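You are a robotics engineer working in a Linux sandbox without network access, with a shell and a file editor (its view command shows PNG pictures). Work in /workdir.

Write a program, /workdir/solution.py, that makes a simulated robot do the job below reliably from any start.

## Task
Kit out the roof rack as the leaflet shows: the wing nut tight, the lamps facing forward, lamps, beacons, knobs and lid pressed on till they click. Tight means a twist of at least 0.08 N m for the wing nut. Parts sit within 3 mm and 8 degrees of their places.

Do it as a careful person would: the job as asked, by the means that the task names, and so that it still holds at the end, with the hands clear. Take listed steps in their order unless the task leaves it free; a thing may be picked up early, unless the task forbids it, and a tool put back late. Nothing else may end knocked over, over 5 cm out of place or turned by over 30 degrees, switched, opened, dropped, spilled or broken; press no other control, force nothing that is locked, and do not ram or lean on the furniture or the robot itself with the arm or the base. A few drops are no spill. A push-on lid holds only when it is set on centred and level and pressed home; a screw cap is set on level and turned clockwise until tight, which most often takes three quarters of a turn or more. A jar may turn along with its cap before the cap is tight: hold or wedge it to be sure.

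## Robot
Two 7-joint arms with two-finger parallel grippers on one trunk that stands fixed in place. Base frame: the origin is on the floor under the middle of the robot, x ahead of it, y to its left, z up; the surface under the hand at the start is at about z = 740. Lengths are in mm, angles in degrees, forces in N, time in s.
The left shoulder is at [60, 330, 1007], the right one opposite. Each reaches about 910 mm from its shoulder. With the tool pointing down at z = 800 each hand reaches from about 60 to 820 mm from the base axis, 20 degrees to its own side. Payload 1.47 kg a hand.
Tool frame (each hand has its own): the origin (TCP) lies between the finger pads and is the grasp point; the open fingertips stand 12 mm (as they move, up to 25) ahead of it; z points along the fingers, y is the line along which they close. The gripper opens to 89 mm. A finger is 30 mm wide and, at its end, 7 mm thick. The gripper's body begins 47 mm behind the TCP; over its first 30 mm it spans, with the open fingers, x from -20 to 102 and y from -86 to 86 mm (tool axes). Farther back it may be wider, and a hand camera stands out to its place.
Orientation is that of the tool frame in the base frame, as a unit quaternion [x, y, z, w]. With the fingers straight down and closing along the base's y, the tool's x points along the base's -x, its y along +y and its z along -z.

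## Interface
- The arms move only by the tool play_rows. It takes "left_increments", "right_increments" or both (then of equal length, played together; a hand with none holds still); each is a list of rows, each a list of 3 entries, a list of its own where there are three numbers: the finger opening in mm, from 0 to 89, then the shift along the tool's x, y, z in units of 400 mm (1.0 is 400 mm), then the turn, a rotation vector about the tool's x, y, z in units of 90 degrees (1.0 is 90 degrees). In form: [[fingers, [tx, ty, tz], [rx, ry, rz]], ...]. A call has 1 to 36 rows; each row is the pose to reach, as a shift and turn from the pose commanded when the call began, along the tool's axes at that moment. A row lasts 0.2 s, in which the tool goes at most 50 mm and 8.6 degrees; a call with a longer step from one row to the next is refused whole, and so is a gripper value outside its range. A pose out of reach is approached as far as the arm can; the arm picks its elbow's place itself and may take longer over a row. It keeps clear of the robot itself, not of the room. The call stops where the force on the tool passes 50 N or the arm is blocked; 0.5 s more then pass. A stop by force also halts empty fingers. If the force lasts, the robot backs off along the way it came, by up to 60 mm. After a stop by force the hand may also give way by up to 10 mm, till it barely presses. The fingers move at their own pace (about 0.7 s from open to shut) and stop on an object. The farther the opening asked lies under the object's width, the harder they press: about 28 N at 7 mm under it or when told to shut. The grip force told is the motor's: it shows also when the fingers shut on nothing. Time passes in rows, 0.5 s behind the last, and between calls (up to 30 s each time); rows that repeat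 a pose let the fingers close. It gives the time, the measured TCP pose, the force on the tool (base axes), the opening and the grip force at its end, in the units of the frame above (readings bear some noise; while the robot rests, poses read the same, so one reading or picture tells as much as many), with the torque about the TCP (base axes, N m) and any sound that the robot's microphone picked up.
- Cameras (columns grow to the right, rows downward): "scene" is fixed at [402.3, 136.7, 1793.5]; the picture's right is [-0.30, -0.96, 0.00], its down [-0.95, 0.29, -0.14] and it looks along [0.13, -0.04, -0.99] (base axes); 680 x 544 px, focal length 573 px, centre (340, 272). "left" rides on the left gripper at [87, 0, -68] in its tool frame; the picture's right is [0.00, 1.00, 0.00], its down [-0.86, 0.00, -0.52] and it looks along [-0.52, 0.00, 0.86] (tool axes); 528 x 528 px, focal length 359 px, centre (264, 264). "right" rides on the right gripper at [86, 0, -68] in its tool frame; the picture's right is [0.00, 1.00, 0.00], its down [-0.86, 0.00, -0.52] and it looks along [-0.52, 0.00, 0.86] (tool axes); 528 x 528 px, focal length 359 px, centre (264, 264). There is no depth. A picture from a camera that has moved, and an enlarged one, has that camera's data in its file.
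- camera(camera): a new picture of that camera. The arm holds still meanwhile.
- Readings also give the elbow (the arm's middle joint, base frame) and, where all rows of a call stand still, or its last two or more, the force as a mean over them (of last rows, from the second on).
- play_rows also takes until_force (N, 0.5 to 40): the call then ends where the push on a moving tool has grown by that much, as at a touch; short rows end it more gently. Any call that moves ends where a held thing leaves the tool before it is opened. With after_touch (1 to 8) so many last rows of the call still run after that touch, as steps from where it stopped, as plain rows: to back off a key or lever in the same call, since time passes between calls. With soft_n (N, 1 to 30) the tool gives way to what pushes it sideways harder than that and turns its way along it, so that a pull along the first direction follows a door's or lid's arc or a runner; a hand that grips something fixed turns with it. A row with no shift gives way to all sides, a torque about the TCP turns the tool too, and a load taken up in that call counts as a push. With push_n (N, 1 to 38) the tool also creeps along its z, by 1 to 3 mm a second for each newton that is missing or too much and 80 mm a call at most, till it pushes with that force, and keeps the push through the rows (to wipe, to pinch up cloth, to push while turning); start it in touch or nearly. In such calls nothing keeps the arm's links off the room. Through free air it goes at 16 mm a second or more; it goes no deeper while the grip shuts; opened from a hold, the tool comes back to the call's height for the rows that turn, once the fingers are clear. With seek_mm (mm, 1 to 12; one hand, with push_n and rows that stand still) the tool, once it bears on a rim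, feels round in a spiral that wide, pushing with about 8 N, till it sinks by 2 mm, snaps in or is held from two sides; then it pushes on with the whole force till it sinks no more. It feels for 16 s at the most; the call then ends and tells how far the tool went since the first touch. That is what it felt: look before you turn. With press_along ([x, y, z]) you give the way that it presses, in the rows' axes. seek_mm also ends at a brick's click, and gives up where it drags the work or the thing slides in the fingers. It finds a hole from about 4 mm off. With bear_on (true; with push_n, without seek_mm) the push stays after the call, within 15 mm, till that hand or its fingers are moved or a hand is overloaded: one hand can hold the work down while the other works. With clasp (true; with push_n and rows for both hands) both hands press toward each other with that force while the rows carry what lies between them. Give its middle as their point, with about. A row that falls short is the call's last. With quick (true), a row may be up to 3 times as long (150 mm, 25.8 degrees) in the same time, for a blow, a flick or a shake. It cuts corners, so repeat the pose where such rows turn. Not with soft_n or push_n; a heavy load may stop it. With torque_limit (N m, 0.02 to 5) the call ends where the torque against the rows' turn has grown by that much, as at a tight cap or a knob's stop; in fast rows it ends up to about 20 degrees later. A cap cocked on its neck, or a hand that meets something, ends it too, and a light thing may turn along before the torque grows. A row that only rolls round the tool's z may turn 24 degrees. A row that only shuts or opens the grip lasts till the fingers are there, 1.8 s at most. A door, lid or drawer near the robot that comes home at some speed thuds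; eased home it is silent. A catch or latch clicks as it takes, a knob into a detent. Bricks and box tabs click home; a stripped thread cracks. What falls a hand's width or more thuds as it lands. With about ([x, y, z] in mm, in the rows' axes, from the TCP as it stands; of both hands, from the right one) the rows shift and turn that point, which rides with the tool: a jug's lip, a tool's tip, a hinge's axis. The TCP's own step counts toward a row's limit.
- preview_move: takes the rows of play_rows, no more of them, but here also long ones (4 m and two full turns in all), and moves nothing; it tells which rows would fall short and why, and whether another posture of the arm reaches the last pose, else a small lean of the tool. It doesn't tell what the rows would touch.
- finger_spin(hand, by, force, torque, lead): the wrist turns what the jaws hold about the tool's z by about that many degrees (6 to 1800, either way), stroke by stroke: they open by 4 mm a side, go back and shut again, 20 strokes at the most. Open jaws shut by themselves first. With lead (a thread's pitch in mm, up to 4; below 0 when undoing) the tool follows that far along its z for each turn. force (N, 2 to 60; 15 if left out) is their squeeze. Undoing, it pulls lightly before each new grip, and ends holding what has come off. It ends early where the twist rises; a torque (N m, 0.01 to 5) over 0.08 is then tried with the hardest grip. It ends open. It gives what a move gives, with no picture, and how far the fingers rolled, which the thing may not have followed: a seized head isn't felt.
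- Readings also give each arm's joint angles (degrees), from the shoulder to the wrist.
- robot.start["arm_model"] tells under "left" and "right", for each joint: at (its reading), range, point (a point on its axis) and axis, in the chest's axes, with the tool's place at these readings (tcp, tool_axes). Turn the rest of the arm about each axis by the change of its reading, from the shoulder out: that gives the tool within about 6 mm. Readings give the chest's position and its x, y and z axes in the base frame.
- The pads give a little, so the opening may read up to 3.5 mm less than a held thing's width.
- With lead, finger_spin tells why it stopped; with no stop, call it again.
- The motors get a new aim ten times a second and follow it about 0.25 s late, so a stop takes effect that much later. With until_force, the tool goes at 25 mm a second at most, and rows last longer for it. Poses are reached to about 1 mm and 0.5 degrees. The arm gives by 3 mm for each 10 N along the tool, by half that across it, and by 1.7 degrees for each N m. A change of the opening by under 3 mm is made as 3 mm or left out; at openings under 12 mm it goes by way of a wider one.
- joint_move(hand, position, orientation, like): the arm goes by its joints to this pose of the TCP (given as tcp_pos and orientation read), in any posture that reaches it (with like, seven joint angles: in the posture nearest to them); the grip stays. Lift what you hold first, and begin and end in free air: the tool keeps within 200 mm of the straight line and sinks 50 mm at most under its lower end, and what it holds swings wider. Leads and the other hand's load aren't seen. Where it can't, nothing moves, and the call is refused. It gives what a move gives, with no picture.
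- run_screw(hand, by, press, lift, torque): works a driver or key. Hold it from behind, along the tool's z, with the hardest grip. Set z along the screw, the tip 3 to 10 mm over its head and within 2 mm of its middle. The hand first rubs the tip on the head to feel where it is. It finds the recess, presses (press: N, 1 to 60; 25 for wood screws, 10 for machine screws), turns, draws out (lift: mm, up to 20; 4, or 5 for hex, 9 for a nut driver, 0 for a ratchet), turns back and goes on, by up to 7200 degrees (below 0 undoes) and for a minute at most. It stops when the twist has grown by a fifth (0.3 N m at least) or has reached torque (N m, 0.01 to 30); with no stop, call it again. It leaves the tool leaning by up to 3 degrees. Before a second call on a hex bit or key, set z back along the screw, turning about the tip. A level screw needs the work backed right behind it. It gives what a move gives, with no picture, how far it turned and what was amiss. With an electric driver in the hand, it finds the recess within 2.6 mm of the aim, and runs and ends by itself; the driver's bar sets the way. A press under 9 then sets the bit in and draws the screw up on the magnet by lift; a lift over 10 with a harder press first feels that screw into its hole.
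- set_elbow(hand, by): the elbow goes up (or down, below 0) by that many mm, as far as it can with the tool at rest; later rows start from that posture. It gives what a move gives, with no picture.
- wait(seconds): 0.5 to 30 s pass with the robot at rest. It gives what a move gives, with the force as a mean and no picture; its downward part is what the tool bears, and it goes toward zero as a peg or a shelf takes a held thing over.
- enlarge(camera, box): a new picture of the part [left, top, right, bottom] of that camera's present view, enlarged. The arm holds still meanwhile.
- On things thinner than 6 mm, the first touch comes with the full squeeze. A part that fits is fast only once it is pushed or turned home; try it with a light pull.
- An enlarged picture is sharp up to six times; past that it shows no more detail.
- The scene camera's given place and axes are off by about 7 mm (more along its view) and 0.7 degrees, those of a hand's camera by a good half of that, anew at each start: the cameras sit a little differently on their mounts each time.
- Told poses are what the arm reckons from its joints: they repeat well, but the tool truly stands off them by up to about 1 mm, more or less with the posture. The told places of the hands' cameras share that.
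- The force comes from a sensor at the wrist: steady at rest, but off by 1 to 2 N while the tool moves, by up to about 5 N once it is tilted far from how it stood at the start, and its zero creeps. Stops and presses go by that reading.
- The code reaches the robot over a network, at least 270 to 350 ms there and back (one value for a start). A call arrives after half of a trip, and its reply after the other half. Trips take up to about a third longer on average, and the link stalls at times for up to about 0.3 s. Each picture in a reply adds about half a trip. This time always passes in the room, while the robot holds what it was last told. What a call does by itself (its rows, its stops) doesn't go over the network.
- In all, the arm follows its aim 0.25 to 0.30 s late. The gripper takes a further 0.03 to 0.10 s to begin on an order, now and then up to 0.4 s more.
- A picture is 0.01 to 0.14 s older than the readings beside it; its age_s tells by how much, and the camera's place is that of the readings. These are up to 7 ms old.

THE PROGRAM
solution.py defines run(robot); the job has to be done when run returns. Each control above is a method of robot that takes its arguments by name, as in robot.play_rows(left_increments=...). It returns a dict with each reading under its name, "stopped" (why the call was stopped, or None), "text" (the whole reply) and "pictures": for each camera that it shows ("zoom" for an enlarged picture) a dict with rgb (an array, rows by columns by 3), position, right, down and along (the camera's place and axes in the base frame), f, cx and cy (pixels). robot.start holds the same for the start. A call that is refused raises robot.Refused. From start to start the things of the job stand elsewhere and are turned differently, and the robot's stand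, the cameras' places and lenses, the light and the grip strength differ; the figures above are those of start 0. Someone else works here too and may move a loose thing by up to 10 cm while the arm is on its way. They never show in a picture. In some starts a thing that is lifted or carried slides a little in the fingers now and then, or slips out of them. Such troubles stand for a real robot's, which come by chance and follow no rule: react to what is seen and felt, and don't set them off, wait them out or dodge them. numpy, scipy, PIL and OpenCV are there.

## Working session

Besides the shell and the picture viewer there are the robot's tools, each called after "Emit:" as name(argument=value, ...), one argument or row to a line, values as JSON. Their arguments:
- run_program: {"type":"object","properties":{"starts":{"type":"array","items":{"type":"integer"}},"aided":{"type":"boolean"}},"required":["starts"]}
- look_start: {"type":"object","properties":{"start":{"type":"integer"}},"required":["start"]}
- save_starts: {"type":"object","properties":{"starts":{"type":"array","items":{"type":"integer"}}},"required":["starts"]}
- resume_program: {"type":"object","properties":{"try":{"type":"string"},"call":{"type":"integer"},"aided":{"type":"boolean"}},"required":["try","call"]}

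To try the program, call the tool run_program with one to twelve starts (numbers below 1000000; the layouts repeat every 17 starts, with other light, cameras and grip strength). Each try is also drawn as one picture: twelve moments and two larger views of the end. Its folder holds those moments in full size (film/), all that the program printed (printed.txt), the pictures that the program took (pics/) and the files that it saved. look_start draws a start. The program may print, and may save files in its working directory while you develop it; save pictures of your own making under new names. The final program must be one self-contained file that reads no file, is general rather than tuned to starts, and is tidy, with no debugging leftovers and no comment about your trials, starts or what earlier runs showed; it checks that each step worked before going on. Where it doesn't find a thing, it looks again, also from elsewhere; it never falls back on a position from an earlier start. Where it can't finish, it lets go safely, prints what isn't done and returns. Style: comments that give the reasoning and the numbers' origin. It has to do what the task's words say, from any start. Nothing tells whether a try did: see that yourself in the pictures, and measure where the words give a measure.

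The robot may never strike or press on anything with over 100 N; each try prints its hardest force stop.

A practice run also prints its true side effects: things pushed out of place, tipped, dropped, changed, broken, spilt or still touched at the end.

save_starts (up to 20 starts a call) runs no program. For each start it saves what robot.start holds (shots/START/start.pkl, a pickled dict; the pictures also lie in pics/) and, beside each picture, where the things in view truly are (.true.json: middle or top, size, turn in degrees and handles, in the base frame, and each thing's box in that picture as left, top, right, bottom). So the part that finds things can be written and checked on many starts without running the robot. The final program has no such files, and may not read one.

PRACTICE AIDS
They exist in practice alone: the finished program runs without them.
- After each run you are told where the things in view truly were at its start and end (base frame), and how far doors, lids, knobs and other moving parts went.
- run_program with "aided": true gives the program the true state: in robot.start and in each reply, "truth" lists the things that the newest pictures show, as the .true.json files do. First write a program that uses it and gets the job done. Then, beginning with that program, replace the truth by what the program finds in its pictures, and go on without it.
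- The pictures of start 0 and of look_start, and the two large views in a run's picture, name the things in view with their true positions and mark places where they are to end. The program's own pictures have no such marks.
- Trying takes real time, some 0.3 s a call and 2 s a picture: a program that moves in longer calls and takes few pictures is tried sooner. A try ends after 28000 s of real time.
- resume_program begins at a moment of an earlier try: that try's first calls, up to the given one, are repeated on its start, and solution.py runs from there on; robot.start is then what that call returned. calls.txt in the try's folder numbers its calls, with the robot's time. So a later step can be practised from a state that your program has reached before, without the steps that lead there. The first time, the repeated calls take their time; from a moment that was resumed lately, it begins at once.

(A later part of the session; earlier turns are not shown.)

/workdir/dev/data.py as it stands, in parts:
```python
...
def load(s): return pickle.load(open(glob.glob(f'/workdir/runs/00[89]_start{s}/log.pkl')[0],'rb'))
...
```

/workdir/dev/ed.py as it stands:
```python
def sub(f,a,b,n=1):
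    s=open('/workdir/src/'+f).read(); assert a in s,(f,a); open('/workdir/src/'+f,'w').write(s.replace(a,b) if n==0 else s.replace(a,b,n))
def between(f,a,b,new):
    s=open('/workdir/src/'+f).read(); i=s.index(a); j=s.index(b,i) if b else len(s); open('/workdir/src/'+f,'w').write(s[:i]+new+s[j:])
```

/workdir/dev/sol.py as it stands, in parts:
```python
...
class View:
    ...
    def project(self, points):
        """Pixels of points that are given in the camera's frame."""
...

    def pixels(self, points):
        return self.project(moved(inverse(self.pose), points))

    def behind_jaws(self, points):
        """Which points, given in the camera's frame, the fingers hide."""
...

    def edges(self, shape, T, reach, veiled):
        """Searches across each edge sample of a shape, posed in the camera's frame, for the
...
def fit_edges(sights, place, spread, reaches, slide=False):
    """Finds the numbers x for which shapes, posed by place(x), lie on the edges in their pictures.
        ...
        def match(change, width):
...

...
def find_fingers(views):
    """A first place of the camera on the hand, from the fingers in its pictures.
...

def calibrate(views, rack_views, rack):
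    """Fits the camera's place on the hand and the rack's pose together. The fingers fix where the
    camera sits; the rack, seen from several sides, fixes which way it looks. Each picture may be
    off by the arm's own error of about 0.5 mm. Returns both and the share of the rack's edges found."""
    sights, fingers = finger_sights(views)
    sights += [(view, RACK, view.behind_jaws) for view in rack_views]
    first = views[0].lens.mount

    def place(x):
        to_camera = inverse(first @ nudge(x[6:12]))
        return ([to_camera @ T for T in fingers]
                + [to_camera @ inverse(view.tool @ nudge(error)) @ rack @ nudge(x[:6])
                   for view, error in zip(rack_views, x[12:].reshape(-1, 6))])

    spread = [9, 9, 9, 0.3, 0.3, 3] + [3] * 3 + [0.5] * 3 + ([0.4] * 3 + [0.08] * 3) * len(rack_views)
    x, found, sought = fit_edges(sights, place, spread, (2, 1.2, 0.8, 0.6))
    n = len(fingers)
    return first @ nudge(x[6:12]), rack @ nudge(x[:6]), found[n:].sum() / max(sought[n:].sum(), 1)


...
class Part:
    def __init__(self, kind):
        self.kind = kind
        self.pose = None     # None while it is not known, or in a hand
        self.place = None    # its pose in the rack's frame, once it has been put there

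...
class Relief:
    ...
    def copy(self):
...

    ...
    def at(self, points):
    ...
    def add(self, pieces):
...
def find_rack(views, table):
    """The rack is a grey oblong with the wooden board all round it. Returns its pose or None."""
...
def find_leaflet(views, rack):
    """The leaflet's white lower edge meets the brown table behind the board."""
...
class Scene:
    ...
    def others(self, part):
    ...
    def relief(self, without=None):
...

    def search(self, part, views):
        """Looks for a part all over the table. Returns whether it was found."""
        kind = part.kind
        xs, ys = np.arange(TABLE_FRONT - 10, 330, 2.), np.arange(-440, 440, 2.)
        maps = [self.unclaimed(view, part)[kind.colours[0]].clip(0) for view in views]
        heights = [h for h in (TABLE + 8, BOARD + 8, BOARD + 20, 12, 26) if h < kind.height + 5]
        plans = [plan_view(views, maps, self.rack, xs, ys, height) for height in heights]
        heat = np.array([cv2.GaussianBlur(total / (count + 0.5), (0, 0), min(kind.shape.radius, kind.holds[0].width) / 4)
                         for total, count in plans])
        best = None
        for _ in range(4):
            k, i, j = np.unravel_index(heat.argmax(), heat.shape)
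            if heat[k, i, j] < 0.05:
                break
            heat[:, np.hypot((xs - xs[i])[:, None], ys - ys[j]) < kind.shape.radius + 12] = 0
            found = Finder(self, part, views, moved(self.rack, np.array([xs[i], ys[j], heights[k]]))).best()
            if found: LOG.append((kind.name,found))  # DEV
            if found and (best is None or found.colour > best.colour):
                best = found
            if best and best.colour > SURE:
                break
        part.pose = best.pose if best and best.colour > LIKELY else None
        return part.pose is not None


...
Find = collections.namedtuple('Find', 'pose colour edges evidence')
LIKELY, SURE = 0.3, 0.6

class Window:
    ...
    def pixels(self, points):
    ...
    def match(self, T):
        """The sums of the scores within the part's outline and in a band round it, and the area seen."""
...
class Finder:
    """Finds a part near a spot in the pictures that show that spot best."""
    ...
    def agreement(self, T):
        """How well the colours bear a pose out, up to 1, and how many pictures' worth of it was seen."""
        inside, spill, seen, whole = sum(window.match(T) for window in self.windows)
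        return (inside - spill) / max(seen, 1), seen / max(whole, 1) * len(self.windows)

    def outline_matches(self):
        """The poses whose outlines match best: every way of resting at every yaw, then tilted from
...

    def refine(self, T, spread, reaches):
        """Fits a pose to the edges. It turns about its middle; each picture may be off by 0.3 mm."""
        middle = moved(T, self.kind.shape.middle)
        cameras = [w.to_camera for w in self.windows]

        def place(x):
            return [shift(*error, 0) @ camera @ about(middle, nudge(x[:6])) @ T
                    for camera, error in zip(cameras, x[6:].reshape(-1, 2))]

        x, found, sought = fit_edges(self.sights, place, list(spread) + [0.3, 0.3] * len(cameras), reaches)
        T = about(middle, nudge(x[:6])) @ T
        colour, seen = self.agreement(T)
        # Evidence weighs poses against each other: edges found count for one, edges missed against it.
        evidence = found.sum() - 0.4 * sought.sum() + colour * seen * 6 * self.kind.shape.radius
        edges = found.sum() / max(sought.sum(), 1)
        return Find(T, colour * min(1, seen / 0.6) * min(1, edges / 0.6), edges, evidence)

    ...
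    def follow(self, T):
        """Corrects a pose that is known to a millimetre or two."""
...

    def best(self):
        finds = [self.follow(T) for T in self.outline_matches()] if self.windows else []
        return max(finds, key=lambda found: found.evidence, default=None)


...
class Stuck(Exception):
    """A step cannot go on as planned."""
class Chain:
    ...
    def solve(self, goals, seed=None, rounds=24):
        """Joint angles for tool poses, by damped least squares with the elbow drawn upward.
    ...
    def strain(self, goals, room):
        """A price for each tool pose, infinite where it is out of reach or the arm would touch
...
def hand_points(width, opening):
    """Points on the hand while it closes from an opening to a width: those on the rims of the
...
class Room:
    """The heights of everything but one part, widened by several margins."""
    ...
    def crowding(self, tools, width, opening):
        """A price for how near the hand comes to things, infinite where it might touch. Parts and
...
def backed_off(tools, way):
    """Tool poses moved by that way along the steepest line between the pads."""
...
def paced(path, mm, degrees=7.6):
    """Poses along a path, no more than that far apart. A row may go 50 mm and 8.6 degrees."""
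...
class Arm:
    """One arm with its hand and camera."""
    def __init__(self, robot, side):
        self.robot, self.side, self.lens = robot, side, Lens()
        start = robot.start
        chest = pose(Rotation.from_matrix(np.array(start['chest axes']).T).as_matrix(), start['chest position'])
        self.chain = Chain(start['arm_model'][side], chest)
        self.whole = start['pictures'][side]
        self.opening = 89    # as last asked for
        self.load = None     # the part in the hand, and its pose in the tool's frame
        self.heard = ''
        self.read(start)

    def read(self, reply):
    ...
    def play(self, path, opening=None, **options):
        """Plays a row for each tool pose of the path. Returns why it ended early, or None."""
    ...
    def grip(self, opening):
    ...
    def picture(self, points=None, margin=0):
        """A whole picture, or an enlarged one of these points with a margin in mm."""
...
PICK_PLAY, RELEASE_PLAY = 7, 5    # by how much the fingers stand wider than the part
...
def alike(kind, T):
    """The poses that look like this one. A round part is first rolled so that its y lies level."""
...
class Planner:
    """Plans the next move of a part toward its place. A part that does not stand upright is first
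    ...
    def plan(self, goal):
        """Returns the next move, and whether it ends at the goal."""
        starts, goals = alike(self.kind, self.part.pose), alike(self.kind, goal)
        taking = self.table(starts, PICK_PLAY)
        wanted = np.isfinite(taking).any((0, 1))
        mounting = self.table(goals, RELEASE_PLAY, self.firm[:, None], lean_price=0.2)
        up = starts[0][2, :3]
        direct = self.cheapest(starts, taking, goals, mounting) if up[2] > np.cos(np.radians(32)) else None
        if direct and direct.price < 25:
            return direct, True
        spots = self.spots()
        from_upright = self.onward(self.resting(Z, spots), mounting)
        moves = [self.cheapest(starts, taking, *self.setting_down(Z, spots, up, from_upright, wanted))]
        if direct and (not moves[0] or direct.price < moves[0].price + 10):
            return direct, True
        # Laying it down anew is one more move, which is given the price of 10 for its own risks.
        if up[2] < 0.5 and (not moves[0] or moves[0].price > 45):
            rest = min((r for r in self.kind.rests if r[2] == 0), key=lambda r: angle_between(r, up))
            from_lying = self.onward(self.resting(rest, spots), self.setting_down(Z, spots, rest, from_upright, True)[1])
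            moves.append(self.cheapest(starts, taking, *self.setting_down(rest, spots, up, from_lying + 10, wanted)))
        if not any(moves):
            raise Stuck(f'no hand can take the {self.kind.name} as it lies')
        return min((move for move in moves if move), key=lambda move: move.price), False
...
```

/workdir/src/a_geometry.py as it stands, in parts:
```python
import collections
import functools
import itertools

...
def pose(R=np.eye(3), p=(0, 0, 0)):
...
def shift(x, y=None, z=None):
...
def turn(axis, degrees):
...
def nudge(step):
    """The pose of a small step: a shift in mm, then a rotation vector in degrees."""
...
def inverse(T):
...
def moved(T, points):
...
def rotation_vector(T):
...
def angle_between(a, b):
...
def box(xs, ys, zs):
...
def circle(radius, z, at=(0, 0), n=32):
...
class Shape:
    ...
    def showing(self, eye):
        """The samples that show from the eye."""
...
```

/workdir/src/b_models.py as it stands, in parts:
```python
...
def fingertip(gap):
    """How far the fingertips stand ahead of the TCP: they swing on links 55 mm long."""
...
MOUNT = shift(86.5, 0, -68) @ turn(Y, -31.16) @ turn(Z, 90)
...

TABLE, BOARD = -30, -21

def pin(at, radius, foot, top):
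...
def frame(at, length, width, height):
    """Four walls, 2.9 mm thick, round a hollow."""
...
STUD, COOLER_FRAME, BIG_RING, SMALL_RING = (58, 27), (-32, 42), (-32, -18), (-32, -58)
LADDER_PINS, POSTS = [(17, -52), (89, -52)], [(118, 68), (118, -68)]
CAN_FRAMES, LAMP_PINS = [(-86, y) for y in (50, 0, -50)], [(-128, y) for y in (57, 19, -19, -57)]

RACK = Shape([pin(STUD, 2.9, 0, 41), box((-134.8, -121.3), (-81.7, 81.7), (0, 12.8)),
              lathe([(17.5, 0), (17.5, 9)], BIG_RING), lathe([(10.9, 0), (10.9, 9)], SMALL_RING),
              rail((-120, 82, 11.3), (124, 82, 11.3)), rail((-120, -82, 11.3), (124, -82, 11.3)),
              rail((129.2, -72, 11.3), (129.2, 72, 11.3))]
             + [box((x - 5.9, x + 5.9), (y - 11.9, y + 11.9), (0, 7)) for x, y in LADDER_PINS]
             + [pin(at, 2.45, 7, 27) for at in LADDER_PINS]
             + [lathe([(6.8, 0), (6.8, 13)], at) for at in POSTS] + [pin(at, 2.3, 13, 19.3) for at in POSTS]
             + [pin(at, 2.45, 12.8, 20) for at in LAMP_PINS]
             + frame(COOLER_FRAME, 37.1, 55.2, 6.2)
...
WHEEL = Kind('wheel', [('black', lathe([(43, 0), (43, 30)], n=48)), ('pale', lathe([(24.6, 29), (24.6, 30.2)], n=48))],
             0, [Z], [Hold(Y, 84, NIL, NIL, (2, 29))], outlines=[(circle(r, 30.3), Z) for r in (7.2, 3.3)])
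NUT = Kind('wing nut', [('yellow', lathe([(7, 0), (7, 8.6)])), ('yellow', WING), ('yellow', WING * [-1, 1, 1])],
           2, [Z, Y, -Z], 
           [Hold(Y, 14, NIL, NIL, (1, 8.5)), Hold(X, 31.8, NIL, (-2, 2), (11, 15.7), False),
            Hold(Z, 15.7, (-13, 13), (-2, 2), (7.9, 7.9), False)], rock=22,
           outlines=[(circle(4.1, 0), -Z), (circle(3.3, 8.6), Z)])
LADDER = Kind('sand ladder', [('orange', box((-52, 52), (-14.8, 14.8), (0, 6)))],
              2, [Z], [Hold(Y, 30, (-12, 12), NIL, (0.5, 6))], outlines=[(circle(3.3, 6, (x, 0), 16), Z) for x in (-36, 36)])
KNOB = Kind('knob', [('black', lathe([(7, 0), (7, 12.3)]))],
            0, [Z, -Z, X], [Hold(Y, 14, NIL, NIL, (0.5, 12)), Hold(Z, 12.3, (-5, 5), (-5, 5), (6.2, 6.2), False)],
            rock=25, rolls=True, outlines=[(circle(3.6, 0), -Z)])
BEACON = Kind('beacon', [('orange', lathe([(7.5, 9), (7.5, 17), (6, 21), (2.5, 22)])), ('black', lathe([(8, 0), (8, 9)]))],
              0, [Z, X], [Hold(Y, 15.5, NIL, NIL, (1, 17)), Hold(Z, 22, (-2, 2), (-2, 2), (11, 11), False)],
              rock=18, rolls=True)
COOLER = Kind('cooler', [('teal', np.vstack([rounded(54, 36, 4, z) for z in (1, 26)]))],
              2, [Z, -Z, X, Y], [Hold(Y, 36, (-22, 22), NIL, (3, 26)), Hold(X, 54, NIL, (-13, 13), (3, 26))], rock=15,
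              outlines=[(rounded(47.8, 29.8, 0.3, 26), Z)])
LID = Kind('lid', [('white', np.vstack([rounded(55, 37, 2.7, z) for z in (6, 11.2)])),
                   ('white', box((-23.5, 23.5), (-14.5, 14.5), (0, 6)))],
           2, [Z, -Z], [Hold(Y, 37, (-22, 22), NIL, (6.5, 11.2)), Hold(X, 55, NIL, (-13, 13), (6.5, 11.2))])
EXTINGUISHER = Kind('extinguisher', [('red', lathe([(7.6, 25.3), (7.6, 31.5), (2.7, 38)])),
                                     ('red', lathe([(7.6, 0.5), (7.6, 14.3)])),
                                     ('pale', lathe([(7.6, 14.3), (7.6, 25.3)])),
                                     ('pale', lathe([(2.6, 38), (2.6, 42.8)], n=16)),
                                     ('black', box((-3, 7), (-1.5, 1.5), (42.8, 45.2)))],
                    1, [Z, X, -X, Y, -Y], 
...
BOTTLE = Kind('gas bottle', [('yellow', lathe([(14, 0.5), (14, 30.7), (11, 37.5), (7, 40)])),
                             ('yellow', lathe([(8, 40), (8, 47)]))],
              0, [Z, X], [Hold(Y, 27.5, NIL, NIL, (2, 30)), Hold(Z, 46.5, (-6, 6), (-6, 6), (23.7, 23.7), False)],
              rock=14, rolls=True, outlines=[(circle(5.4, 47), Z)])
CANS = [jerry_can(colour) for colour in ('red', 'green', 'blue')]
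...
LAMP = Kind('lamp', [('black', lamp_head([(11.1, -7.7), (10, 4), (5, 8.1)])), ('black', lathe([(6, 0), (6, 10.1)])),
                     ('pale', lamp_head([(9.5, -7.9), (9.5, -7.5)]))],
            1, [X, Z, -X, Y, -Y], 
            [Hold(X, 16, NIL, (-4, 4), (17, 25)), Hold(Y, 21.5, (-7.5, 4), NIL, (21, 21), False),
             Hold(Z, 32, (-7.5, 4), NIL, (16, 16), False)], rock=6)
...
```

```bash
cd /workdir
cat > src/h_eyes.py <<'E'


# ---------------------------------------------------------------------------------------------
# Looking: the survey of the table, and close looks at single parts.
# ---------------------------------------------------------------------------------------------

DOWN = turn(Y, 180)    # fingers straight down, the camera on the robot's side


def aimed(R, spot, distance):
    """The tool pose, turned as R, at which the camera looks at a spot from that far."""
    return shift(spot - moved(R @ MOUNT, distance * Z)) @ R


class Eyes:
    """Moves the cameras about and keeps the scene up to date."""

    def __init__(self, robot):
        self.arms = [Arm(robot, side) for side in ('left', 'right')]
        self.scene, self.working = None, None

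    def park(self, arm):
        """Out to its own side, where the other arm never comes."""
        aside = pose((turn(Z, 180) @ DOWN)[:3, :3], arm.chain.shoulder * [1, 1.55, 1] + [210, 0, 40])
        if np.linalg.norm(arm.tool[:3, 3] - aside[:3, 3]) > 30:
            arm.travel(aside, Room(self.scene))

    def travel(self, arm, goal, opening=None):
        if arm is not self.working:
            self.park(self.arms[arm is self.arms[0]])
            self.working = arm
        arm.travel(goal, Room(self.scene), opening)

    def find_station(self):
        """Finds the rack roughly, from where the hands are or else from higher up and farther out."""
        # The hands start over the table, whose height the task gives as about 740.
        views = []
        for step in None, (-40, 0, 60), (60, 60, 0), (60, -120, 0):
            for arm in self.arms:
                if step:
                    arm.move(shift(step) @ arm.tool, 40)
                views.append(arm.picture())
            rack = find_rack(views, 740)
            if rack is not None:
                self.scene = Scene(rack, find_leaflet(views, rack))
                return
        raise Stuck('the rack is nowhere to be seen')

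    def sweep(self, arm, spots, yaw=180):
        """Whole pictures from 330 mm over these spots of the board, given in the rack's frame."""
        views, room = [], Room(self.scene)
        for x, y in spots:
            spot = moved(self.scene.rack, np.array([x, y, BOARD]))
            # Straight down if the arm can, else more and more from its own side.
            R = turn(Z, yaw) @ DOWN @ turn(Y, 31.16)
            away = np.cross(spot - arm.chain.shoulder, Z)
            goals = np.array([aimed(turn(away, lean) @ R, spot, 330) for lean in (0, 12, 24, 36, 48)])
            fine = np.isfinite(arm.chain.strain(goals, room) + room.crowding(goals, 89, 89))
            if fine.any():
                self.travel(arm, goals[fine.argmax()], 89)
                views.append(arm.picture())
        return views

    def sweep_table(self, arm, yaw=180):
        side = np.sign(arm.chain.shoulder[1])
        return self.sweep(arm, [(x, side * y) for x, y in ((-130, 260), (120, 260), (120, 70), (-130, 70))], yaw)

    def go_and_see(self, spot, distance, part=None, seen_from=(), arms=None):
        """Brings a camera to where it has a clear view of a spot, from another side than before."""
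        room, options = Room(self.scene), []
        hiding = self.scene.relief(part)
        for arm in arms or self.arms:
            away = np.cross(spot - arm.chain.shoulder, Z)
            goals = np.array([aimed(turn(away, lean) @ turn(Z, yaw) @ DOWN, spot, distance)
                              for lean in (0, 15, 30, 45) for yaw in range(0, 360, 20)])
            rays = -(goals @ MOUNT)[:, :3, 2]
            line = spot + np.arange(12, 90, 3.)[:, None, None] * rays
            price = arm.chain.strain(goals, room) + room.crowding(goals, 89, 89)
            price += 15 * (line[..., 2] < hiding.at(line) + 4).any(0) + np.abs(angle_between(rays, Z) - 35) / 4
            price += np.degrees(np.abs(arm.chain.solve(goals)[0] - arm.joints).max(1)) / 40 + 4 * (arm is not self.working)
            for view in seen_from:
                price += (55 - angle_between(rays, view.pose[:3, 3] - spot)).clip(0) / 2
            options.append((price.min(), arm, goals[price.argmin()]))
        price, arm, goal = min(options, key=lambda option: option[0])
        if not np.isfinite(price):
            raise Stuck('no camera can be brought to a place that has to be seen')
        self.travel(arm, goal, 89)
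        return arm

    def feel_height(self, arm, rack):
        """Touches the lamp bar between its pins with shut fingers. Returns the deck's height as
        the arm reckons it, and a picture of the fingers half shut."""
        over = rack @ shift(LAMP_PINS[0][0], 0, BAR) @ turn(Z, 90 + 90 * np.sign(arm.chain.shoulder[1])) @ turn(Z, 0) @ DOWN
        turns = np.array([rack @ shift(LAMP_PINS[0][0], 0, BAR + fingertip(0)) @ turn(Z, yaw) @ DOWN for yaw in (0, 180)])
        touch = turns[arm.chain.strain(turns, Room(self.scene)).argmin()]
        self.travel(arm, shift(0, 0, 45) @ touch, 20)
        fingers = arm.picture()
        arm.move(shift(0, 0, 12) @ touch, 8, 0)
        before = arm.force
        if not arm.move(shift(0, 0, -7) @ touch, 1, until_force=3):
            raise Stuck('the lamp bar was not felt where it was seen')
        # The arm gives by 0.3 mm for each newton.
        height = arm.tool[2, 3] + 0.0 * (arm.force - before)[2] - fingertip(arm.gap) - BAR
        arm.move(shift(0, 0, 45) @ touch, 10)
        return height, fingers

    def calibrate(self, arm, views):
        """Finds where the camera sits on this hand, and the rack's pose as this arm reckons it."""
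        arm.lens.mount = find_fingers(views[-2:])
        rack, sides = self.scene.rack, []
        for _ in range(3):
            self.go_and_see(moved(rack, np.array([-30, 0, 0])), 270, seen_from=sides or views[-1:], arms=[arm])
            sides.append(arm.picture())
        rack = fit_rack(sides, rack, [9, 9, 6, 0.2, 0.2, 2], (12, 3, 1.5), slide=True)[0]
        arm.lens.mount, rack, _ = calibrate(views[-2:], sides + views[-2:], rack, 6)
        rack[2, 3], fingers = self.feel_height(arm, rack)
        arm.lens.mount, arm.rack, share = calibrate(views[-2:] + [fingers], sides + views[-2:], rack, 0.3)
        note('calibrated', arm.side, share, rack[2, 3], six(arm.rack), six(inverse(MOUNT) @ arm.lens.mount))  # DEV
        if share < 0.35:
            raise Stuck(f'the rack does not fit the pictures of the {arm.side} camera')
        arm.lens.grey = deck_colour(sides + views[-2:], arm.rack)

    def survey(self):
        """Calibrates both cameras and looks for all parts."""
        self.find_station()
        views = []
        for arm in self.arms:
            own = self.sweep_table(arm)
            self.calibrate(arm, own)
            views += own
        left, right = (arm.rack for arm in self.arms)
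        rack = pose(left[:3, :3], (left[:3, 3] + right[:3, 3]) / 2)
        self.scene = Scene(rack, find_leaflet(views, rack))
        doubts = {part: self.scene.search(part, views) for part in self.scene.parts}
        note('survey', [(p.kind.name, f and round(f.colour, 2)) for p, f in doubts.items()])  # DEV
        for part, found in doubts.items():
            if found is None or found.colour < SURE:
                with contextlib.suppress(Stuck):
                    self.locate(part, views)

    def look_at(self, part):
        """Takes close looks at a part from two sides. Returns whether it is there."""
        spot, radius, views = part.middle, part.kind.shape.radius, []
        for _ in range(2):
            arm = self.go_and_see(spot, 170 + radius, part, views)
            if not views:
                self.note_changes(arm.picture(), part)
            views.append(arm.picture(spot[None], radius + 14))
        found = Finder(self.scene, part, views, spot).best(part.pose)
        show('look', part, views, found)  # DEV
        part.pose = found.pose if found and found.colour > LIKELY else None
        return part.pose is not None

    def note_changes(self, view, but):
        """Marks the loose parts that a whole picture no longer shows where they were."""
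        for part in self.scene.others(but):
            if part.place is None:
                colour, seen = Finder(self.scene, part, [view], part.middle).agreement(part.pose)
                if seen > 0.7 and colour < -0.2:
                    note('gone', part.kind.name, part.middle, colour)  # DEV
                    part.doubted = True

    def locate(self, part, views=()):
        """Finds out just how a part lies. If it is not where it was, looks round that place, then
        all over the table, then all over it again from the other side."""
        last, part.doubted = None if part.pose is None else part.middle, False
        if last is not None and self.look_at(part):
            return
        last = part.left_at if last is None else last

        def nearby():
            if last is None:
                return []
            arm = self.go_and_see(last, 330, part)
            first = arm.picture()
            return [first, self.go_and_see(last, 330, part, [first]).picture()]

        for look in (lambda: views, nearby, lambda: [v for arm in self.arms for v in self.sweep_table(arm)],
                     lambda: [v for arm in self.arms for v in self.sweep_table(arm, 90) + self.sweep_table(arm, 270)]):
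            pictures, wrong = look(), []
            while pictures and len(wrong) < 3 and self.scene.search(part, pictures, wrong):
                wrong.append(part.middle)
                if self.look_at(part):
                    return
        raise Stuck(f'the {part.kind.name} is nowhere to be seen')
E
cat > src/i_job.py <<'E'


# ---------------------------------------------------------------------------------------------
# The job.
# ---------------------------------------------------------------------------------------------

# A step of the leaflet: the part, its place on the rack (x and y, height, yaw), how far over that
# place it first meets its pin or frame, and how it is made fast.
Step = collections.namedtuple('Step', 'kind at height yaw lead fixing')
LADDER_PLACE = tuple(np.mean(LADDER_PINS, 0))
STEPS = ([Step(WHEEL, STUD, 0, 0, 41, None), Step(NUT, STUD, 30, 0, 11, 'screw'),
          Step(LADDER, LADDER_PLACE, 7, 0, 20, None), Step(LADDER, LADDER_PLACE, 13, 0, 14, None)]
         + [Step(KNOB, at, 19, 0, 8, 'press') for at in LADDER_PINS]
         + [Step(BEACON, at, 13, 0, 6.3, 'press') for at in POSTS]
         + [Step(COOLER, COOLER_FRAME, 0, 90, 6.2, None), Step(LID, COOLER_FRAME, 20, 90, 6, 'press'),
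            Step(EXTINGUISHER, SMALL_RING, 0, -90, 9, None), Step(BOTTLE, BIG_RING, 0, 0, 9, None)]
         + [Step(can, at, 0, -90, 7, None) for can, at in zip(CANS, CAN_FRAMES)]
         + [Step(LAMP, at, BAR, 0, 7.2, 'press') for at in LAMP_PINS])


def place_of(step):
    return shift(*step.at, step.height) @ turn(Z, step.yaw)


def raised(T, height):
    return shift(0, 0, height) @ T


class Job:
    def __init__(self, robot):
        self.eyes = Eyes(robot)
        self.arms = self.eyes.arms
        self.shunned = []    # tool poses at which something went wrong
        self.done = []       # (step, part)

    @property
    def scene(self):
        return self.eyes.scene

    @staticmethod
    def way_out(tool, width, part, T):
        """How far the hand has to back off till its fingers are 10 mm over the part."""
        tips = moved(tool, hand_points(width, min(width + PICK_PLAY, 89))[0])
        return moved(T, part.kind.shape.corners)[:, 2].max() - tips[:, 2].min() + 10

    def take(self, part, move):
        """Takes a part, after a last look from right above it."""
        arm, tool = move.arm, move.start @ move.grip
        way = self.way_out(tool, move.width, part, move.start)
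        self.eyes.travel(arm, backed_off(tool, way + 10), 89)
        view = arm.picture(moved(move.start, part.kind.shape.corners), 8)
        found = Finder(self.scene, part, [view], part.middle).confirm(move.start)
        show('hover', part, [view], found, move.start)  # DEV
        if found is None:
            raise Stuck(f'the {part.kind.name} is no longer where it was')
        tool = found.pose @ move.grip
        # The fingers take 0.7 s to come in, so four rows pass before the hand goes down.
        over = backed_off(tool, way)
        arm.play([*paced(np.array([arm.tool, over]), 5), *[over] * 3], move.width + PICK_PLAY)
        stopped = arm.move(tool, 5, until_force=6)
        if not stopped:
            arm.grip(move.width - 8)
        if stopped or not move.width - 4.5 < arm.gap < move.width + 1.5:
            self.shunned.append((arm.side, tool))
            self.let_go(arm, move.width + PICK_PLAY, way)
            raise Stuck(f'the {part.kind.name} did not come between the fingers')
        part.left_at, part.pose, arm.load = part.middle, None, (part, inverse(move.grip))
        arm.move(backed_off(tool, way), 8)

    def let_go(self, arm, opening, way):
        """Opens the fingers and backs off."""
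        arm.grip(opening)
        if arm.load:
            part, held = arm.load
            part.pose, arm.load = arm.tool @ held, None
        arm.move(backed_off(arm.tool, way), 8)

    def bring(self, arm, end, height):
        """Carries the load to that height over a pose and looks how it sits in the fingers.
        Returns the tool pose that puts it there."""
        part, held = arm.load
        self.eyes.travel(arm, raised(end @ inverse(held), height))
        view = arm.picture(moved(arm.tool @ held, part.kind.shape.corners), 8)
        found = Finder(self.scene, part, [view], moved(view.tool @ held, part.kind.shape.middle)).in_hand(view.tool, held)
        show('held', part, [view], found, view.tool @ held)  # DEV
        arm.load = part, inverse(view.tool) @ found.pose
        return end @ inverse(arm.load[1])

    def set_down(self, part, move):
        """Puts the part down on the board."""
        arm = move.arm
        tool = self.bring(arm, move.end, 25)
        arm.move(raised(tool, 4), 8)
        arm.move(raised(tool, -3), 1, until_force=2.5)
        self.let_go(arm, move.width + PICK_PLAY, self.way_out(tool, move.width, part, move.end))

    def mount(self, part, move, step):
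        """Puts the part in its place and makes it fast."""
        arm = move.arm
        end = arm.rack @ inverse(self.scene.rack) @ move.end
        tool = self.bring(arm, end, step.lead + 12)
        experiment(self, arm, part, move, step, tool, end)  # DEV

    def is_home(self, part, step):
        """Whether the part sits in its place."""
        goal = self.scene.rack @ place_of(step)
        off = min((inverse(goal) @ T for T in alike(part.kind, part.pose)), key=lambda T: np.linalg.norm(rotation_vector(T)))
        note('home?', part.kind.name, six(off))  # DEV
        turned = angle_between(off[:3, 2], Z) if part.kind.fold == 0 or part.kind is NUT else np.linalg.norm(rotation_vector(off))
        return np.linalg.norm(off[:3, 3]) < 2.2 and turned < 6

    def do(self, step):
        loose = [part for part in self.scene.parts if part.kind is step.kind and part.place is None]
        part = loose[0]
        for _ in range(9):
            try:
                self.eyes.locate(part)
                if self.is_home(part, step):
                    part.place = place_of(step)
                    return
                for other in self.scene.others(part):
                    if other.doubted:
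                        self.eyes.locate(other)
                move, last = Planner(self.scene, self.arms, part, self.shunned).plan(self.scene.rack @ place_of(step))
                note('move', part.kind.name, move.arm.side, move.price, move.width, last, six(move.start @ move.grip), six(move.end @ move.grip))  # DEV
                self.take(part, move)
                if last:
                    self.mount(part, move, step)
                else:
                    self.set_down(part, move)
            except Stuck as trouble:
                print(trouble)
                raise  # DEV
        raise Stuck(f'the {step.kind.name} would not go in its place')
E
cd dev; cat > t2.py <<'E'
from ed import *
sub('a_geometry.py','import functools\n','import contextlib\nimport functools\n')
sub('b_models.py','TABLE, BOARD = -30, -21','TABLE, BOARD, BAR = -30, -21, 13')
sub('b_models.py','(0, 12.8))','(0, BAR))'); sub('b_models.py','pin(at, 2.45, 12.8, 20)','pin(at, 2.45, BAR, 20)')
sub('c_vision.py','def calibrate(views, rack_views, rack):','''def fit_rack(views, rack, spread, reaches, slide=False):
    """Fits the rack's pose alone. Returns it and the share of its edges found."""
    x, found, sought = fit_edges([(view, RACK, view.behind_jaws) for view in views],
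                                 lambda x: [inverse(view.pose) @ rack @ nudge(x) for view in views], spread, reaches, slide)
    return rack @ nudge(x), found.sum() / max(sought.sum(), 1)


def deck_colour(views, rack):
    """The colour of the bare part of the deck."""
    points, colours = moved(rack, box(np.arange(5, 105, 5), np.arange(-30, 70, 5), [0])), []
    for view in views:
        uv = view.pixels(points).astype(int)
        seen = (uv >= 0).all(1) & (uv < view.size).all(1) & ~view.behind_jaws(moved(inverse(view.pose), points))
        colours.append(view.smooth[uv[seen, 1], uv[seen, 0]])
    return np.median(np.vstack(colours), 0)


def calibrate(views, rack_views, rack, height_spread):''')
sub('c_vision.py','[9, 9, 9, 0.3, 0.3, 3]','[9, 9, height_spread, 0.15, 0.15, 3]')
sub('d_scene.py','''        self.place = None ''','''        self.left_at = None  # where it was last known to be
        self.doubted = False
        self.place = None ''')
sub('d_scene.py','def search(self, part, views):','def search(self, part, views, wrong=()):')
sub('d_scene.py','Returns whether it was found.','Returns the find, or None.')
sub('d_scene.py','''        best = None
        for _ in range(4):''','''        for x, y, _ in moved(inverse(self.rack), np.reshape(wrong, (-1, 3))):
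            heat[:, np.hypot((xs - x)[:, None], ys - y) < kind.shape.radius + 8] = 0
        best = None
        for _ in range(4):''')
between('d_scene.py','        part.pose = best.pose if best',None,'''        best = best if best and best.colour > POSSIBLE else None
        part.pose = best.pose if best else None
        return best
''')
sub('e_finder.py','LIKELY, SURE = 0.3, 0.6','POSSIBLE, LIKELY, SURE = 0.15, 0.35, 0.6')
sub('e_finder.py','''        inside, spill, seen, whole = sum(window.match(T) for window in self.windows)''','''        inside, spill, seen, whole = sum((window.match(T) for window in self.windows), np.zeros(4))''')
between('e_finder.py','    def refine(','        colour, seen = self.agreement(T)','''    def refine(self, T, spread, reaches, axes=np.eye(3), loose=0.3, slide=False):
        """Fits a pose to the edges. It shifts and turns about its middle, by the given spread
        along these axes; each picture may be off by the arm's own error."""
        pivot = pose(axes, moved(T, self.kind.shape.middle))
        cameras = [w.to_camera for w in self.windows]

        def place(x):
            return [shift(*error, 0) @ camera @ pivot @ nudge(x[:6]) @ inverse(pivot) @ T
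                    for camera, error in zip(cameras, x[6:].reshape(-1, 2))]

        x, found, sought = fit_edges(self.sights, place, list(spread) + [loose] * 2 * len(cameras), reaches, slide)
        T = pivot @ nudge(x[:6]) @ inverse(pivot) @ T
''')
between('e_finder.py','    def best(',None,'''    def best(self, expected=None):
        if not self.windows:
            return None
        finds = [self.follow(T) for T in self.outline_matches() + ([] if expected is None else [expected])]
        return max(finds, key=lambda found: found.evidence, default=None)

    def confirm(self, T):
        """Corrects a pose by one more picture, which cannot tell the height. None if the part has gone."""
        if self.windows:
            found = self.refine(T, [1.5, 1.5, 0.2, 0.3, 0.3, 1.5], (2, 1, 0.6), loose=0.01)
            if found.colour > POSSIBLE and found.edges > 0.3:
                return found
        return None

    def in_hand(self, tool, held):
        """Corrects the pose of a held part, which can slide and turn only along the pads."""
        return self.refine(tool @ held, [1, 0.3, 1, 0.5, 2, 0.5], (2, 1, 0.6), tool[:3, :3], loose=0.01)
''')
sub('f_arm.py',"        self.heard = ''\n","        self.rack = None     # the rack's pose as this arm reckons it\n        self.heard = ''\n")
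between('h_eyes.py',"        over = rack @ shift(LAMP","        turns = np.array","")
sub('g_planner.py',"if up[2] < 0.5 and (","if up[2] < 0.5 and any(r[2] == 0 for r in self.kind.rests) and (")
E
python3 t2.py; rm ../src/z_dev.py
cat > hooks.py <<'E'
# dev hooks, exec'd into the solution's namespace by solution.py
import pickle, sys, os, time, re
np.set_printoptions(precision=2,suppress=True,linewidth=200)
LOGF=None; CALLS=[0]; NV=[0]; T0=time.time(); NOW=[0]
def six(T): return np.r_[T[:3,3],rotation_vector(T)]
def note(*a):
    global LOGF
    if LOGF is None: LOGF=open('log.txt','a',buffering=1)
    print(f'#{CALLS[0]} t{NOW[0]:.0f} r{time.time()-T0:.0f}',*[round(float(x),2) if isinstance(x,(float,np.floating)) else x for x in a],file=LOGF)
def trace(arm,reply):
    NOW[0]=reply['t']
    extra=[l for l in reply['text'].split('\n') if l and not re.match(r'(left_|right_|chest|t: )',l)]
    note('   .',arm.side[0],arm.tool[:3,3].round(1),'gap',arm.gap,'F',arm.force,'M',np.round(arm.torque,3).tolist(),reply['stopped'] or '',' / '.join(extra)[:400])
def keep(arm,view,picture):
    NV[0]+=1; view.n=NV[0]; view.call=CALLS[0]
    os.makedirs('v',exist_ok=True)
    meta={k:v for k,v in picture.items() if k!='rgb'}
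    pickle.dump(dict(meta=meta,png=cv2.imencode('.png',picture['rgb'])[1],gap=arm.gap,side=arm.side,mount=arm.lens.mount,grey=arm.lens.grey,truth=TRUTH[0]),open(f'v/{CALLS[0]:04d}.pkl','wb'))
TRUTH=[None]
def overlay(view,items,gamma=.6):
    im=(255*(view.rgb[...,::-1]/255.)**gamma).astype('u1').copy()
    for shape,T,c in items:
        C=inverse(view.pose)@T
        for u,v in view.project(moved(C,shape.points[shape.showing(inverse(C)[:3,3])]))-.5:
            if abs(u)<5000 and abs(v)<5000: cv2.circle(im,(int(u*16),int(v*16)),24,c,-1,cv2.LINE_AA,4)
    return im
def show(tag,part,views,found,before=None):
    os.makedirs('o',exist_ok=True); sh=part.kind.shape
    d=''
    if found is not None and before is not None:
        ax=pose(views[0].tool[:3,:3] if tag=='held' else np.eye(3),moved(before,sh.middle)); d=six(inverse(ax)@found.pose@inverse(before)@ax)
    tr=''
    if found is not None and TRUTH[0]:
        t=min(TRUTH[0],key=lambda t:np.linalg.norm(moved(found.pose,sh.middle)-t.get('centre',[0,0,0]))); tr=(t['name'],(moved(found.pose,sh.middle)-t['centre']).round(1).tolist(),t.get('tilt'),t.get('yaw'))
    note(tag,part.kind.name,[v.call for v in views],'none' if found is None else f'{moved(found.pose,sh.middle)} tilt {angle_between(found.pose[:3,2],Z):.1f} yaw {np.degrees(np.arctan2(found.pose[1,0],found.pose[0,0])):.0f} c{found.colour:.2f} e{found.edges:.2f}',d,tr)
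    for v in views:
        im=cv2.resize(overlay(v,([(sh,before,(0,0,255))] if before is not None else [])+([(sh,found.pose,(0,255,0))] if found is not None else [])),(352,352),interpolation=cv2.INTER_AREA)
        cv2.putText(im,f'{v.call} {tag}',(4,16),0,.55,(255,255,0),2); cv2.imwrite(f'o/{v.call:04d}_{tag}.jpg',im)
    sc=JOB[0].scene if JOB[0] else None
    if sc: pickle.dump(dict(tag=tag,part=sc.parts.index(part),views=[v.call for v in views],before=before,found=found and tuple(found),state=scene_state(sc)),open(f'v/{CALLS[0]:04d}_{tag}.pkl','wb'))
JOB=[None]
def scene_state(sc): return dict(rack=sc.rack,leaflet=sc.leaflet,parts=[{k:v for k,v in p.__dict__.items() if k!='kind'} for p in sc.parts])
def scene_from(st):
    sc=Scene(st['rack'],None); sc.leaflet=st['leaflet']; sc.fixed.add(sc.leaflet)
    for p,d in zip(sc.parts,st['parts']): p.__dict__.update(d)
    return sc
class Proxy:
    def __init__(s,r): s._r=r; s.start=r.start; s.Refused=r.Refused
    def __getattr__(s,n):
        f=getattr(s._r,n)
        def g(**k):
            CALLS[0]+=1
            r=f(**k)
            if r.get('truth'): TRUTH[0]=r['truth']
            return r
        return g
def checkpoint(job,name):
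    sc=job.scene
    st=dict(calls=CALLS[0],start=START[0],scene=scene_state(sc),working=job.arms.index(job.eyes.working),
        arms=[dict({k:v for k,v in a.__dict__.items() if k not in('robot','chain','lens','load','heard')},mount=a.lens.mount,grey=a.lens.grey,load=a.load and (sc.parts.index(a.load[0]),a.load[1])) for a in job.arms])
    pickle.dump(st,open(f'cp_{name}.pkl','wb')); note('CHECKPOINT',name)
START=[None]
def begin(robot,cp=None):
    r=Proxy(robot)
    if cp is None:
        START[0]={k:v for k,v in robot.start.items()}; job=Job(r)
    else:
        st=pickle.load(open(cp,'rb')); CALLS[0]=st['calls']; r.start=START[0]=st['start']; job=Job(r)
        job.eyes.scene=scene_from(st['scene']); job.eyes.working=job.arms[st['working']]
        for a,d in zip(job.arms,st['arms']):
            a.lens.mount,a.lens.grey,l=d.pop('mount'),d.pop('grey'),d.pop('load'); a.__dict__.update(d); a.load=l and (job.scene.parts[l[0]],l[1])
    JOB[0]=job
    return job
E
cat > ../solution.py <<'E'
exec(open('/workdir/dev/sol.py').read()); exec(open('/workdir/dev/hooks.py').read())
def experiment(job,arm,part,move,step,tool,end):
    checkpoint(job,'held_'+part.kind.name.split()[-1])
    arm.move(raised(tool,step.lead+2),5)
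    arm.move(raised(tool,-3),2,until_force=4)
    note('left',(arm.tool-tool)[:3,3])
    if arm.tool[2,3]-tool[2,3]>2:
        arm.play([arm.tool]*2,push_n=10,seek_mm=3,press_along=list(arm.tool[:3,:3].T@-Z))
        note('left',(arm.tool-tool)[:3,3])
    job.let_go(arm,move.width+RELEASE_PLAY,job.way_out(tool,move.width,part,end))
def run(robot):
    job=begin(robot)
    job.eyes.survey()
    checkpoint(job,'survey')
    job.do(STEPS[0])
    checkpoint(job,'wheel')
E
../build.sh; python3 -c "
exec(open('/workdir/solution.py').read())"
```

```text
(no output)
```

Emit:
run_program(
  starts=[0,1,2,4],
  aided=true,
)

```text
start 0: the program ran to its end; ended at 187 s after 72 calls; force stops 0; side effects: none; picture: runs/012_start0/film.png
truly, at the start (base frame, mm): model jerry can middle [422.0, -47.0, 763.0], turned 66.0 degrees; model jerry can middle [532.0, -260.0, 763.0], turned -6.0 degrees; model jerry can middle [589.0, -71.0, 772.0], turned 72.0 degrees; model cooler middle [736.0, 189.0, 762.0], turned -156.0 degrees; model gas bottle middle [688.0, -161.0, 772.0], turned 32.0 degrees; model fire extinguisher middle [786.0, 24.0, 763.0], turned -174.0 degrees; spare wheel middle [780.0, 351.0, 762.0], turned -158.0 degrees; sand ladder middle [547.0, 345.0, 762.0], turned -90.0 degrees; sand ladder middle [547.0, 283.0, 762.0], turned -90.0 degrees; cooler lid middle [698.0, -84.0, 755.0], turned -47.0 degrees; wing nut middle [463.0, 354.0, 755.0], turned 106.0 degrees; ladder knob middle [415.0, 66.0, 746.0], turned 115.0 degrees; ladder knob middle [499.0, 231.0, 755.0], turned 27.0 degrees; beacon middle [468.0, -67.0, 757.0], turned -149.0 degrees; beacon middle [453.0, 267.0, 757.0], turned -132.0 degrees; spot lamp middle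 [432.0, -100.0, 748.0], turned -164.0 degrees
truly, at the end (base frame, mm): model jerry can middle [422.0, -47.0, 763.0], turned 66.0 degrees; model jerry can middle [532.0, -260.0, 763.0], turned -6.0 degrees; model jerry can middle [589.0, -71.0, 772.0], turned 72.0 degrees; model cooler middle [736.0, 189.0, 762.0], turned -156.0 degrees; model gas bottle middle [688.0, -161.0, 772.0], turned 32.0 degrees; model fire extinguisher middle [786.0, 24.0, 763.0], turned -174.0 degrees; spare wheel middle [672.0, 98.0, 784.0], turned -98.0 degrees; sand ladder middle [547.0, 345.0, 762.0], turned -90.0 degrees; sand ladder middle [547.0, 283.0, 762.0], turned -90.0 degrees; cooler lid middle [698.0, -84.0, 755.0], turned -47.0 degrees; wing nut middle [463.0, 354.0, 755.0], turned 106.0 degrees; ladder knob middle [499.0, 231.0, 755.0], turned 27.0 degrees; beacon middle [468.0, -67.0, 757.0], turned -149.0 degrees; spot lamp middle [432.0, -100.0, 748.0], turned -164.0 degrees; spot lamp middle [712.0, -205.0, 757.0], turned -8.0 degrees; spot lamp middle [503.0, -131.0, 757.0], turned 39.0 degrees

start 1: the program crashed; ended at 264 s after 111 calls; force stops 0; side effects: none; picture: runs/012_start1/film.png
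truly, at the start (base frame, mm): model jerry can middle [782.0, -313.0, 763.0], turned -55.0 degrees; model jerry can middle [464.0, -203.0, 772.0], turned -13.0 degrees; model jerry can middle [497.0, -359.0, 763.0], turned -107.0 degrees; model cooler middle [666.0, -169.0, 762.0], turned 77.0 degrees; model gas bottle middle [406.0, -193.0, 772.0], turned 123.0 degrees; model fire extinguisher middle [710.0, -266.0, 772.0], turned -164.0 degrees; spare wheel middle [687.0, 303.0, 760.0], turned 112.0 degrees; sand ladder middle [497.0, 245.0, 762.0], turned -90.0 degrees; sand ladder middle [497.0, 183.0, 762.0], turned -90.0 degrees; cooler lid middle [532.0, -284.0, 755.0], turned 116.0 degrees; wing nut middle [379.0, 134.0, 746.0], turned -82.0 degrees; ladder knob middle [717.0, 61.0, 755.0], turned 82.0 degrees; ladder knob middle [452.0, 123.0, 755.0], turned 68.0 degrees; beacon middle [411.0, 182.0, 757.0], turned 112.0 degrees; beacon middle [416.0, 144.0, 757.0], turned -85.0 degrees; spot lamp middle [400.0, -257.0, 757.0], turned -133.0 degrees
truly, at the end (base frame, mm): model jerry can middle [464.0, -203.0, 772.0], turned -13.0 degrees; model cooler middle [666.0, -169.0, 762.0], turned 77.0 degrees; model gas bottle middle [406.0, -193.0, 772.0], turned 123.0 degrees; spare wheel middle [622.0, 3.0, 784.0], turned -110.0 degrees; sand ladder middle [497.0, 245.0, 762.0], turned -90.0 degrees; sand ladder middle [497.0, 183.0, 762.0], turned -90.0 degrees; wing nut middle [379.0, 134.0, 746.0], turned -82.0 degrees; ladder knob middle [717.0, 61.0, 755.0], turned 82.0 degrees; ladder knob middle [452.0, 123.0, 755.0], turned 68.0 degrees; beacon middle [411.0, 182.0, 757.0], turned 112.0 degrees; beacon middle [416.0, 144.0, 757.0], turned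 -85.0 degrees; spot lamp middle [400.0, -257.0, 757.0], turned -133.0 degrees; spot lamp middle [370.0, -96.0, 748.0], turned 53.0 degrees; spot lamp middle [418.0, -301.0, 757.0], turned -176.0 degrees; roof rack middle [562.0, -27.0, 780.0], turned -89.0 degrees; roof rack board middle [557.0, -30.0, 749.0], turned -90.0 degrees
the wheel did not come between the fingers
Traceback (most recent call last):
  File "solution.py", line 15, in run
    job.do(STEPS[0])
    ~~~~~~^^^^^^^^^^
  File "<string>", line 1667, in do
  File "<string>", line 1607, in take
<run_path>.Stuck: the wheel did not come between the fingers

start 2: the program crashed; ended at 257 s after 113 calls; force stops 0; side effects: none; picture: runs/012_start2/film.png
truly, at the start (base frame, mm): model jerry can middle [744.0, -146.0, 763.0], turned -5.0 degrees; model jerry can middle [463.0, -296.0, 772.0], turned 149.0 degrees; model jerry can middle [535.0, -290.0, 772.0], turned 158.0 degrees; model cooler middle [598.0, -228.0, 762.0], turned 81.0 degrees; model gas bottle middle [718.0, -203.0, 772.0], turned -154.0 degrees; model fire extinguisher middle [474.0, -144.0, 772.0], turned 113.0 degrees; spare wheel middle [718.0, 284.0, 762.0], turned -13.0 degrees; sand ladder middle [497.0, 245.0, 762.0], turned -90.0 degrees; sand ladder middle [497.0, 183.0, 762.0], turned -90.0 degrees; cooler lid middle [380.0, -261.0, 751.0], turned 78.0 degrees; wing nut middle [607.0, 111.0, 755.0], turned -76.0 degrees; ladder knob middle [721.0, 91.0, 755.0], turned -149.0 degrees; ladder knob middle [363.0, 127.0, 746.0], turned 89.0 degrees; beacon middle [473.0, 89.0, 757.0], turned 19.0 degrees; beacon middle [695.0, 157.0, 757.0], turned -162.0 degrees; spot lamp middle [619.0,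 -159.0, 757.0], turned -152.0 degrees
truly, at the end (base frame, mm): model jerry can middle [744.0, -146.0, 763.0], turned -5.0 degrees; model jerry can middle [463.0, -296.0, 772.0], turned 149.0 degrees; model jerry can middle [535.0, -290.0, 772.0], turned 158.0 degrees; model cooler middle [598.0, -228.0, 762.0], turned 81.0 degrees; model gas bottle middle [718.0, -203.0, 772.0], turned -154.0 degrees; model fire extinguisher middle [474.0, -144.0, 772.0], turned 113.0 degrees; spare wheel middle [718.0, 284.0, 762.0], turned -13.0 degrees; sand ladder middle [497.0, 245.0, 762.0], turned -90.0 degrees; sand ladder middle [497.0, 183.0, 762.0], turned -90.0 degrees; cooler lid middle [380.0, -261.0, 751.0], turned 78.0 degrees; wing nut middle [607.0, 111.0, 755.0], turned -76.0 degrees; ladder knob middle [721.0, 91.0, 755.0], turned -149.0 degrees; ladder knob middle [363.0, 127.0, 746.0], turned 89.0 degrees; beacon middle [473.0, 89.0, 757.0], turned 19.0 degrees; beacon middle [695.0, 157.0, 757.0], turned -162.0 degrees; spot lamp middle [619.0, -159.0, 757.0], turned -152.0 degrees
the wheel did not come between the fingers
Traceback (most recent call last):
  File "solution.py", line 15, in run
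    job.do(STEPS[0])
    ~~~~~~^^^^^^^^^^
  File "<string>", line 1667, in do
  File "<string>", line 1607, in take
<run_path>.Stuck: the wheel did not come between the fingers

start 4: the program crashed; ended at 276 s after 124 calls; force stops 0; side effects: none; picture: runs/012_start4/film.png
truly, at the start (base frame, mm): model jerry can middle [500.0, -205.0, 772.0], turned -153.0 degrees; model jerry can middle [853.0, -76.0, 757.0], turned 157.0 degrees; model jerry can middle [731.0, -147.0, 772.0], turned 78.0 degrees; model cooler middle [482.0, 39.0, 760.0], turned 156.0 degrees; model gas bottle middle [693.0, -304.0, 772.0], turned -166.0 degrees; model fire extinguisher middle [877.0, -286.0, 763.0], turned 62.0 degrees; spare wheel middle [767.0, 284.0, 762.0], turned 16.0 degrees; sand ladder middle [597.0, 245.0, 762.0], turned -90.0 degrees; sand ladder middle [597.0, 183.0, 762.0], turned -90.0 degrees; cooler lid middle [595.0, -272.0, 755.0], turned -157.0 degrees; wing nut middle [829.0, 192.0, 749.0], turned -85.0 degrees; ladder knob middle [525.0, 293.0, 746.0], turned -65.0 degrees; ladder knob middle [744.0, 90.0, 755.0], turned 109.0 degrees; beacon middle [850.0, 19.0, 748.0], turned -100.0 degrees; beacon middle [509.0, -154.0, 757.0], turned -54.0 degrees; spot lamp middle [622.0, -364.0, 748.0], turned 123.0 degrees
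truly, at the end (base frame, mm): model jerry can middle [500.0, -205.0, 772.0], turned -153.0 degrees; model jerry can middle [853.0, -76.0, 757.0], turned 157.0 degrees; model jerry can middle [731.0, -147.0, 772.0], turned 78.0 degrees; model cooler middle [482.0, 39.0, 760.0], turned 156.0 degrees; model gas bottle middle [693.0, -304.0, 772.0], turned -166.0 degrees; model fire extinguisher middle [877.0, -286.0, 763.0], turned 62.0 degrees; spare wheel middle [767.0, 284.0, 762.0], turned 16.0 degrees; sand ladder middle [597.0, 245.0, 762.0], turned -90.0 degrees; sand ladder middle [597.0, 183.0, 762.0], turned -90.0 degrees; cooler lid middle [595.0, -272.0, 755.0], turned -157.0 degrees; wing nut middle [829.0, 192.0, 749.0], turned -85.0 degrees; ladder knob middle [525.0, 293.0, 746.0], turned -65.0 degrees; ladder knob middle [744.0, 90.0, 755.0], turned 109.0 degrees; beacon middle [850.0, 19.0, 748.0], turned -100.0 degrees; beacon middle [509.0, -154.0, 757.0], turned -54.0 degrees; spot lamp middle [622.0, -364.0, 748.0], turned 123.0 degrees
the wheel did not come between the fingers
Traceback (most recent call last):
  File "solution.py", line 15, in run
    job.do(STEPS[0])
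    ~~~~~~^^^^^^^^^^
  File "<string>", line 1667, in do
  File "<string>", line 1607, in take
<run_path>.Stuck: the wheel did not come between the fingers
```

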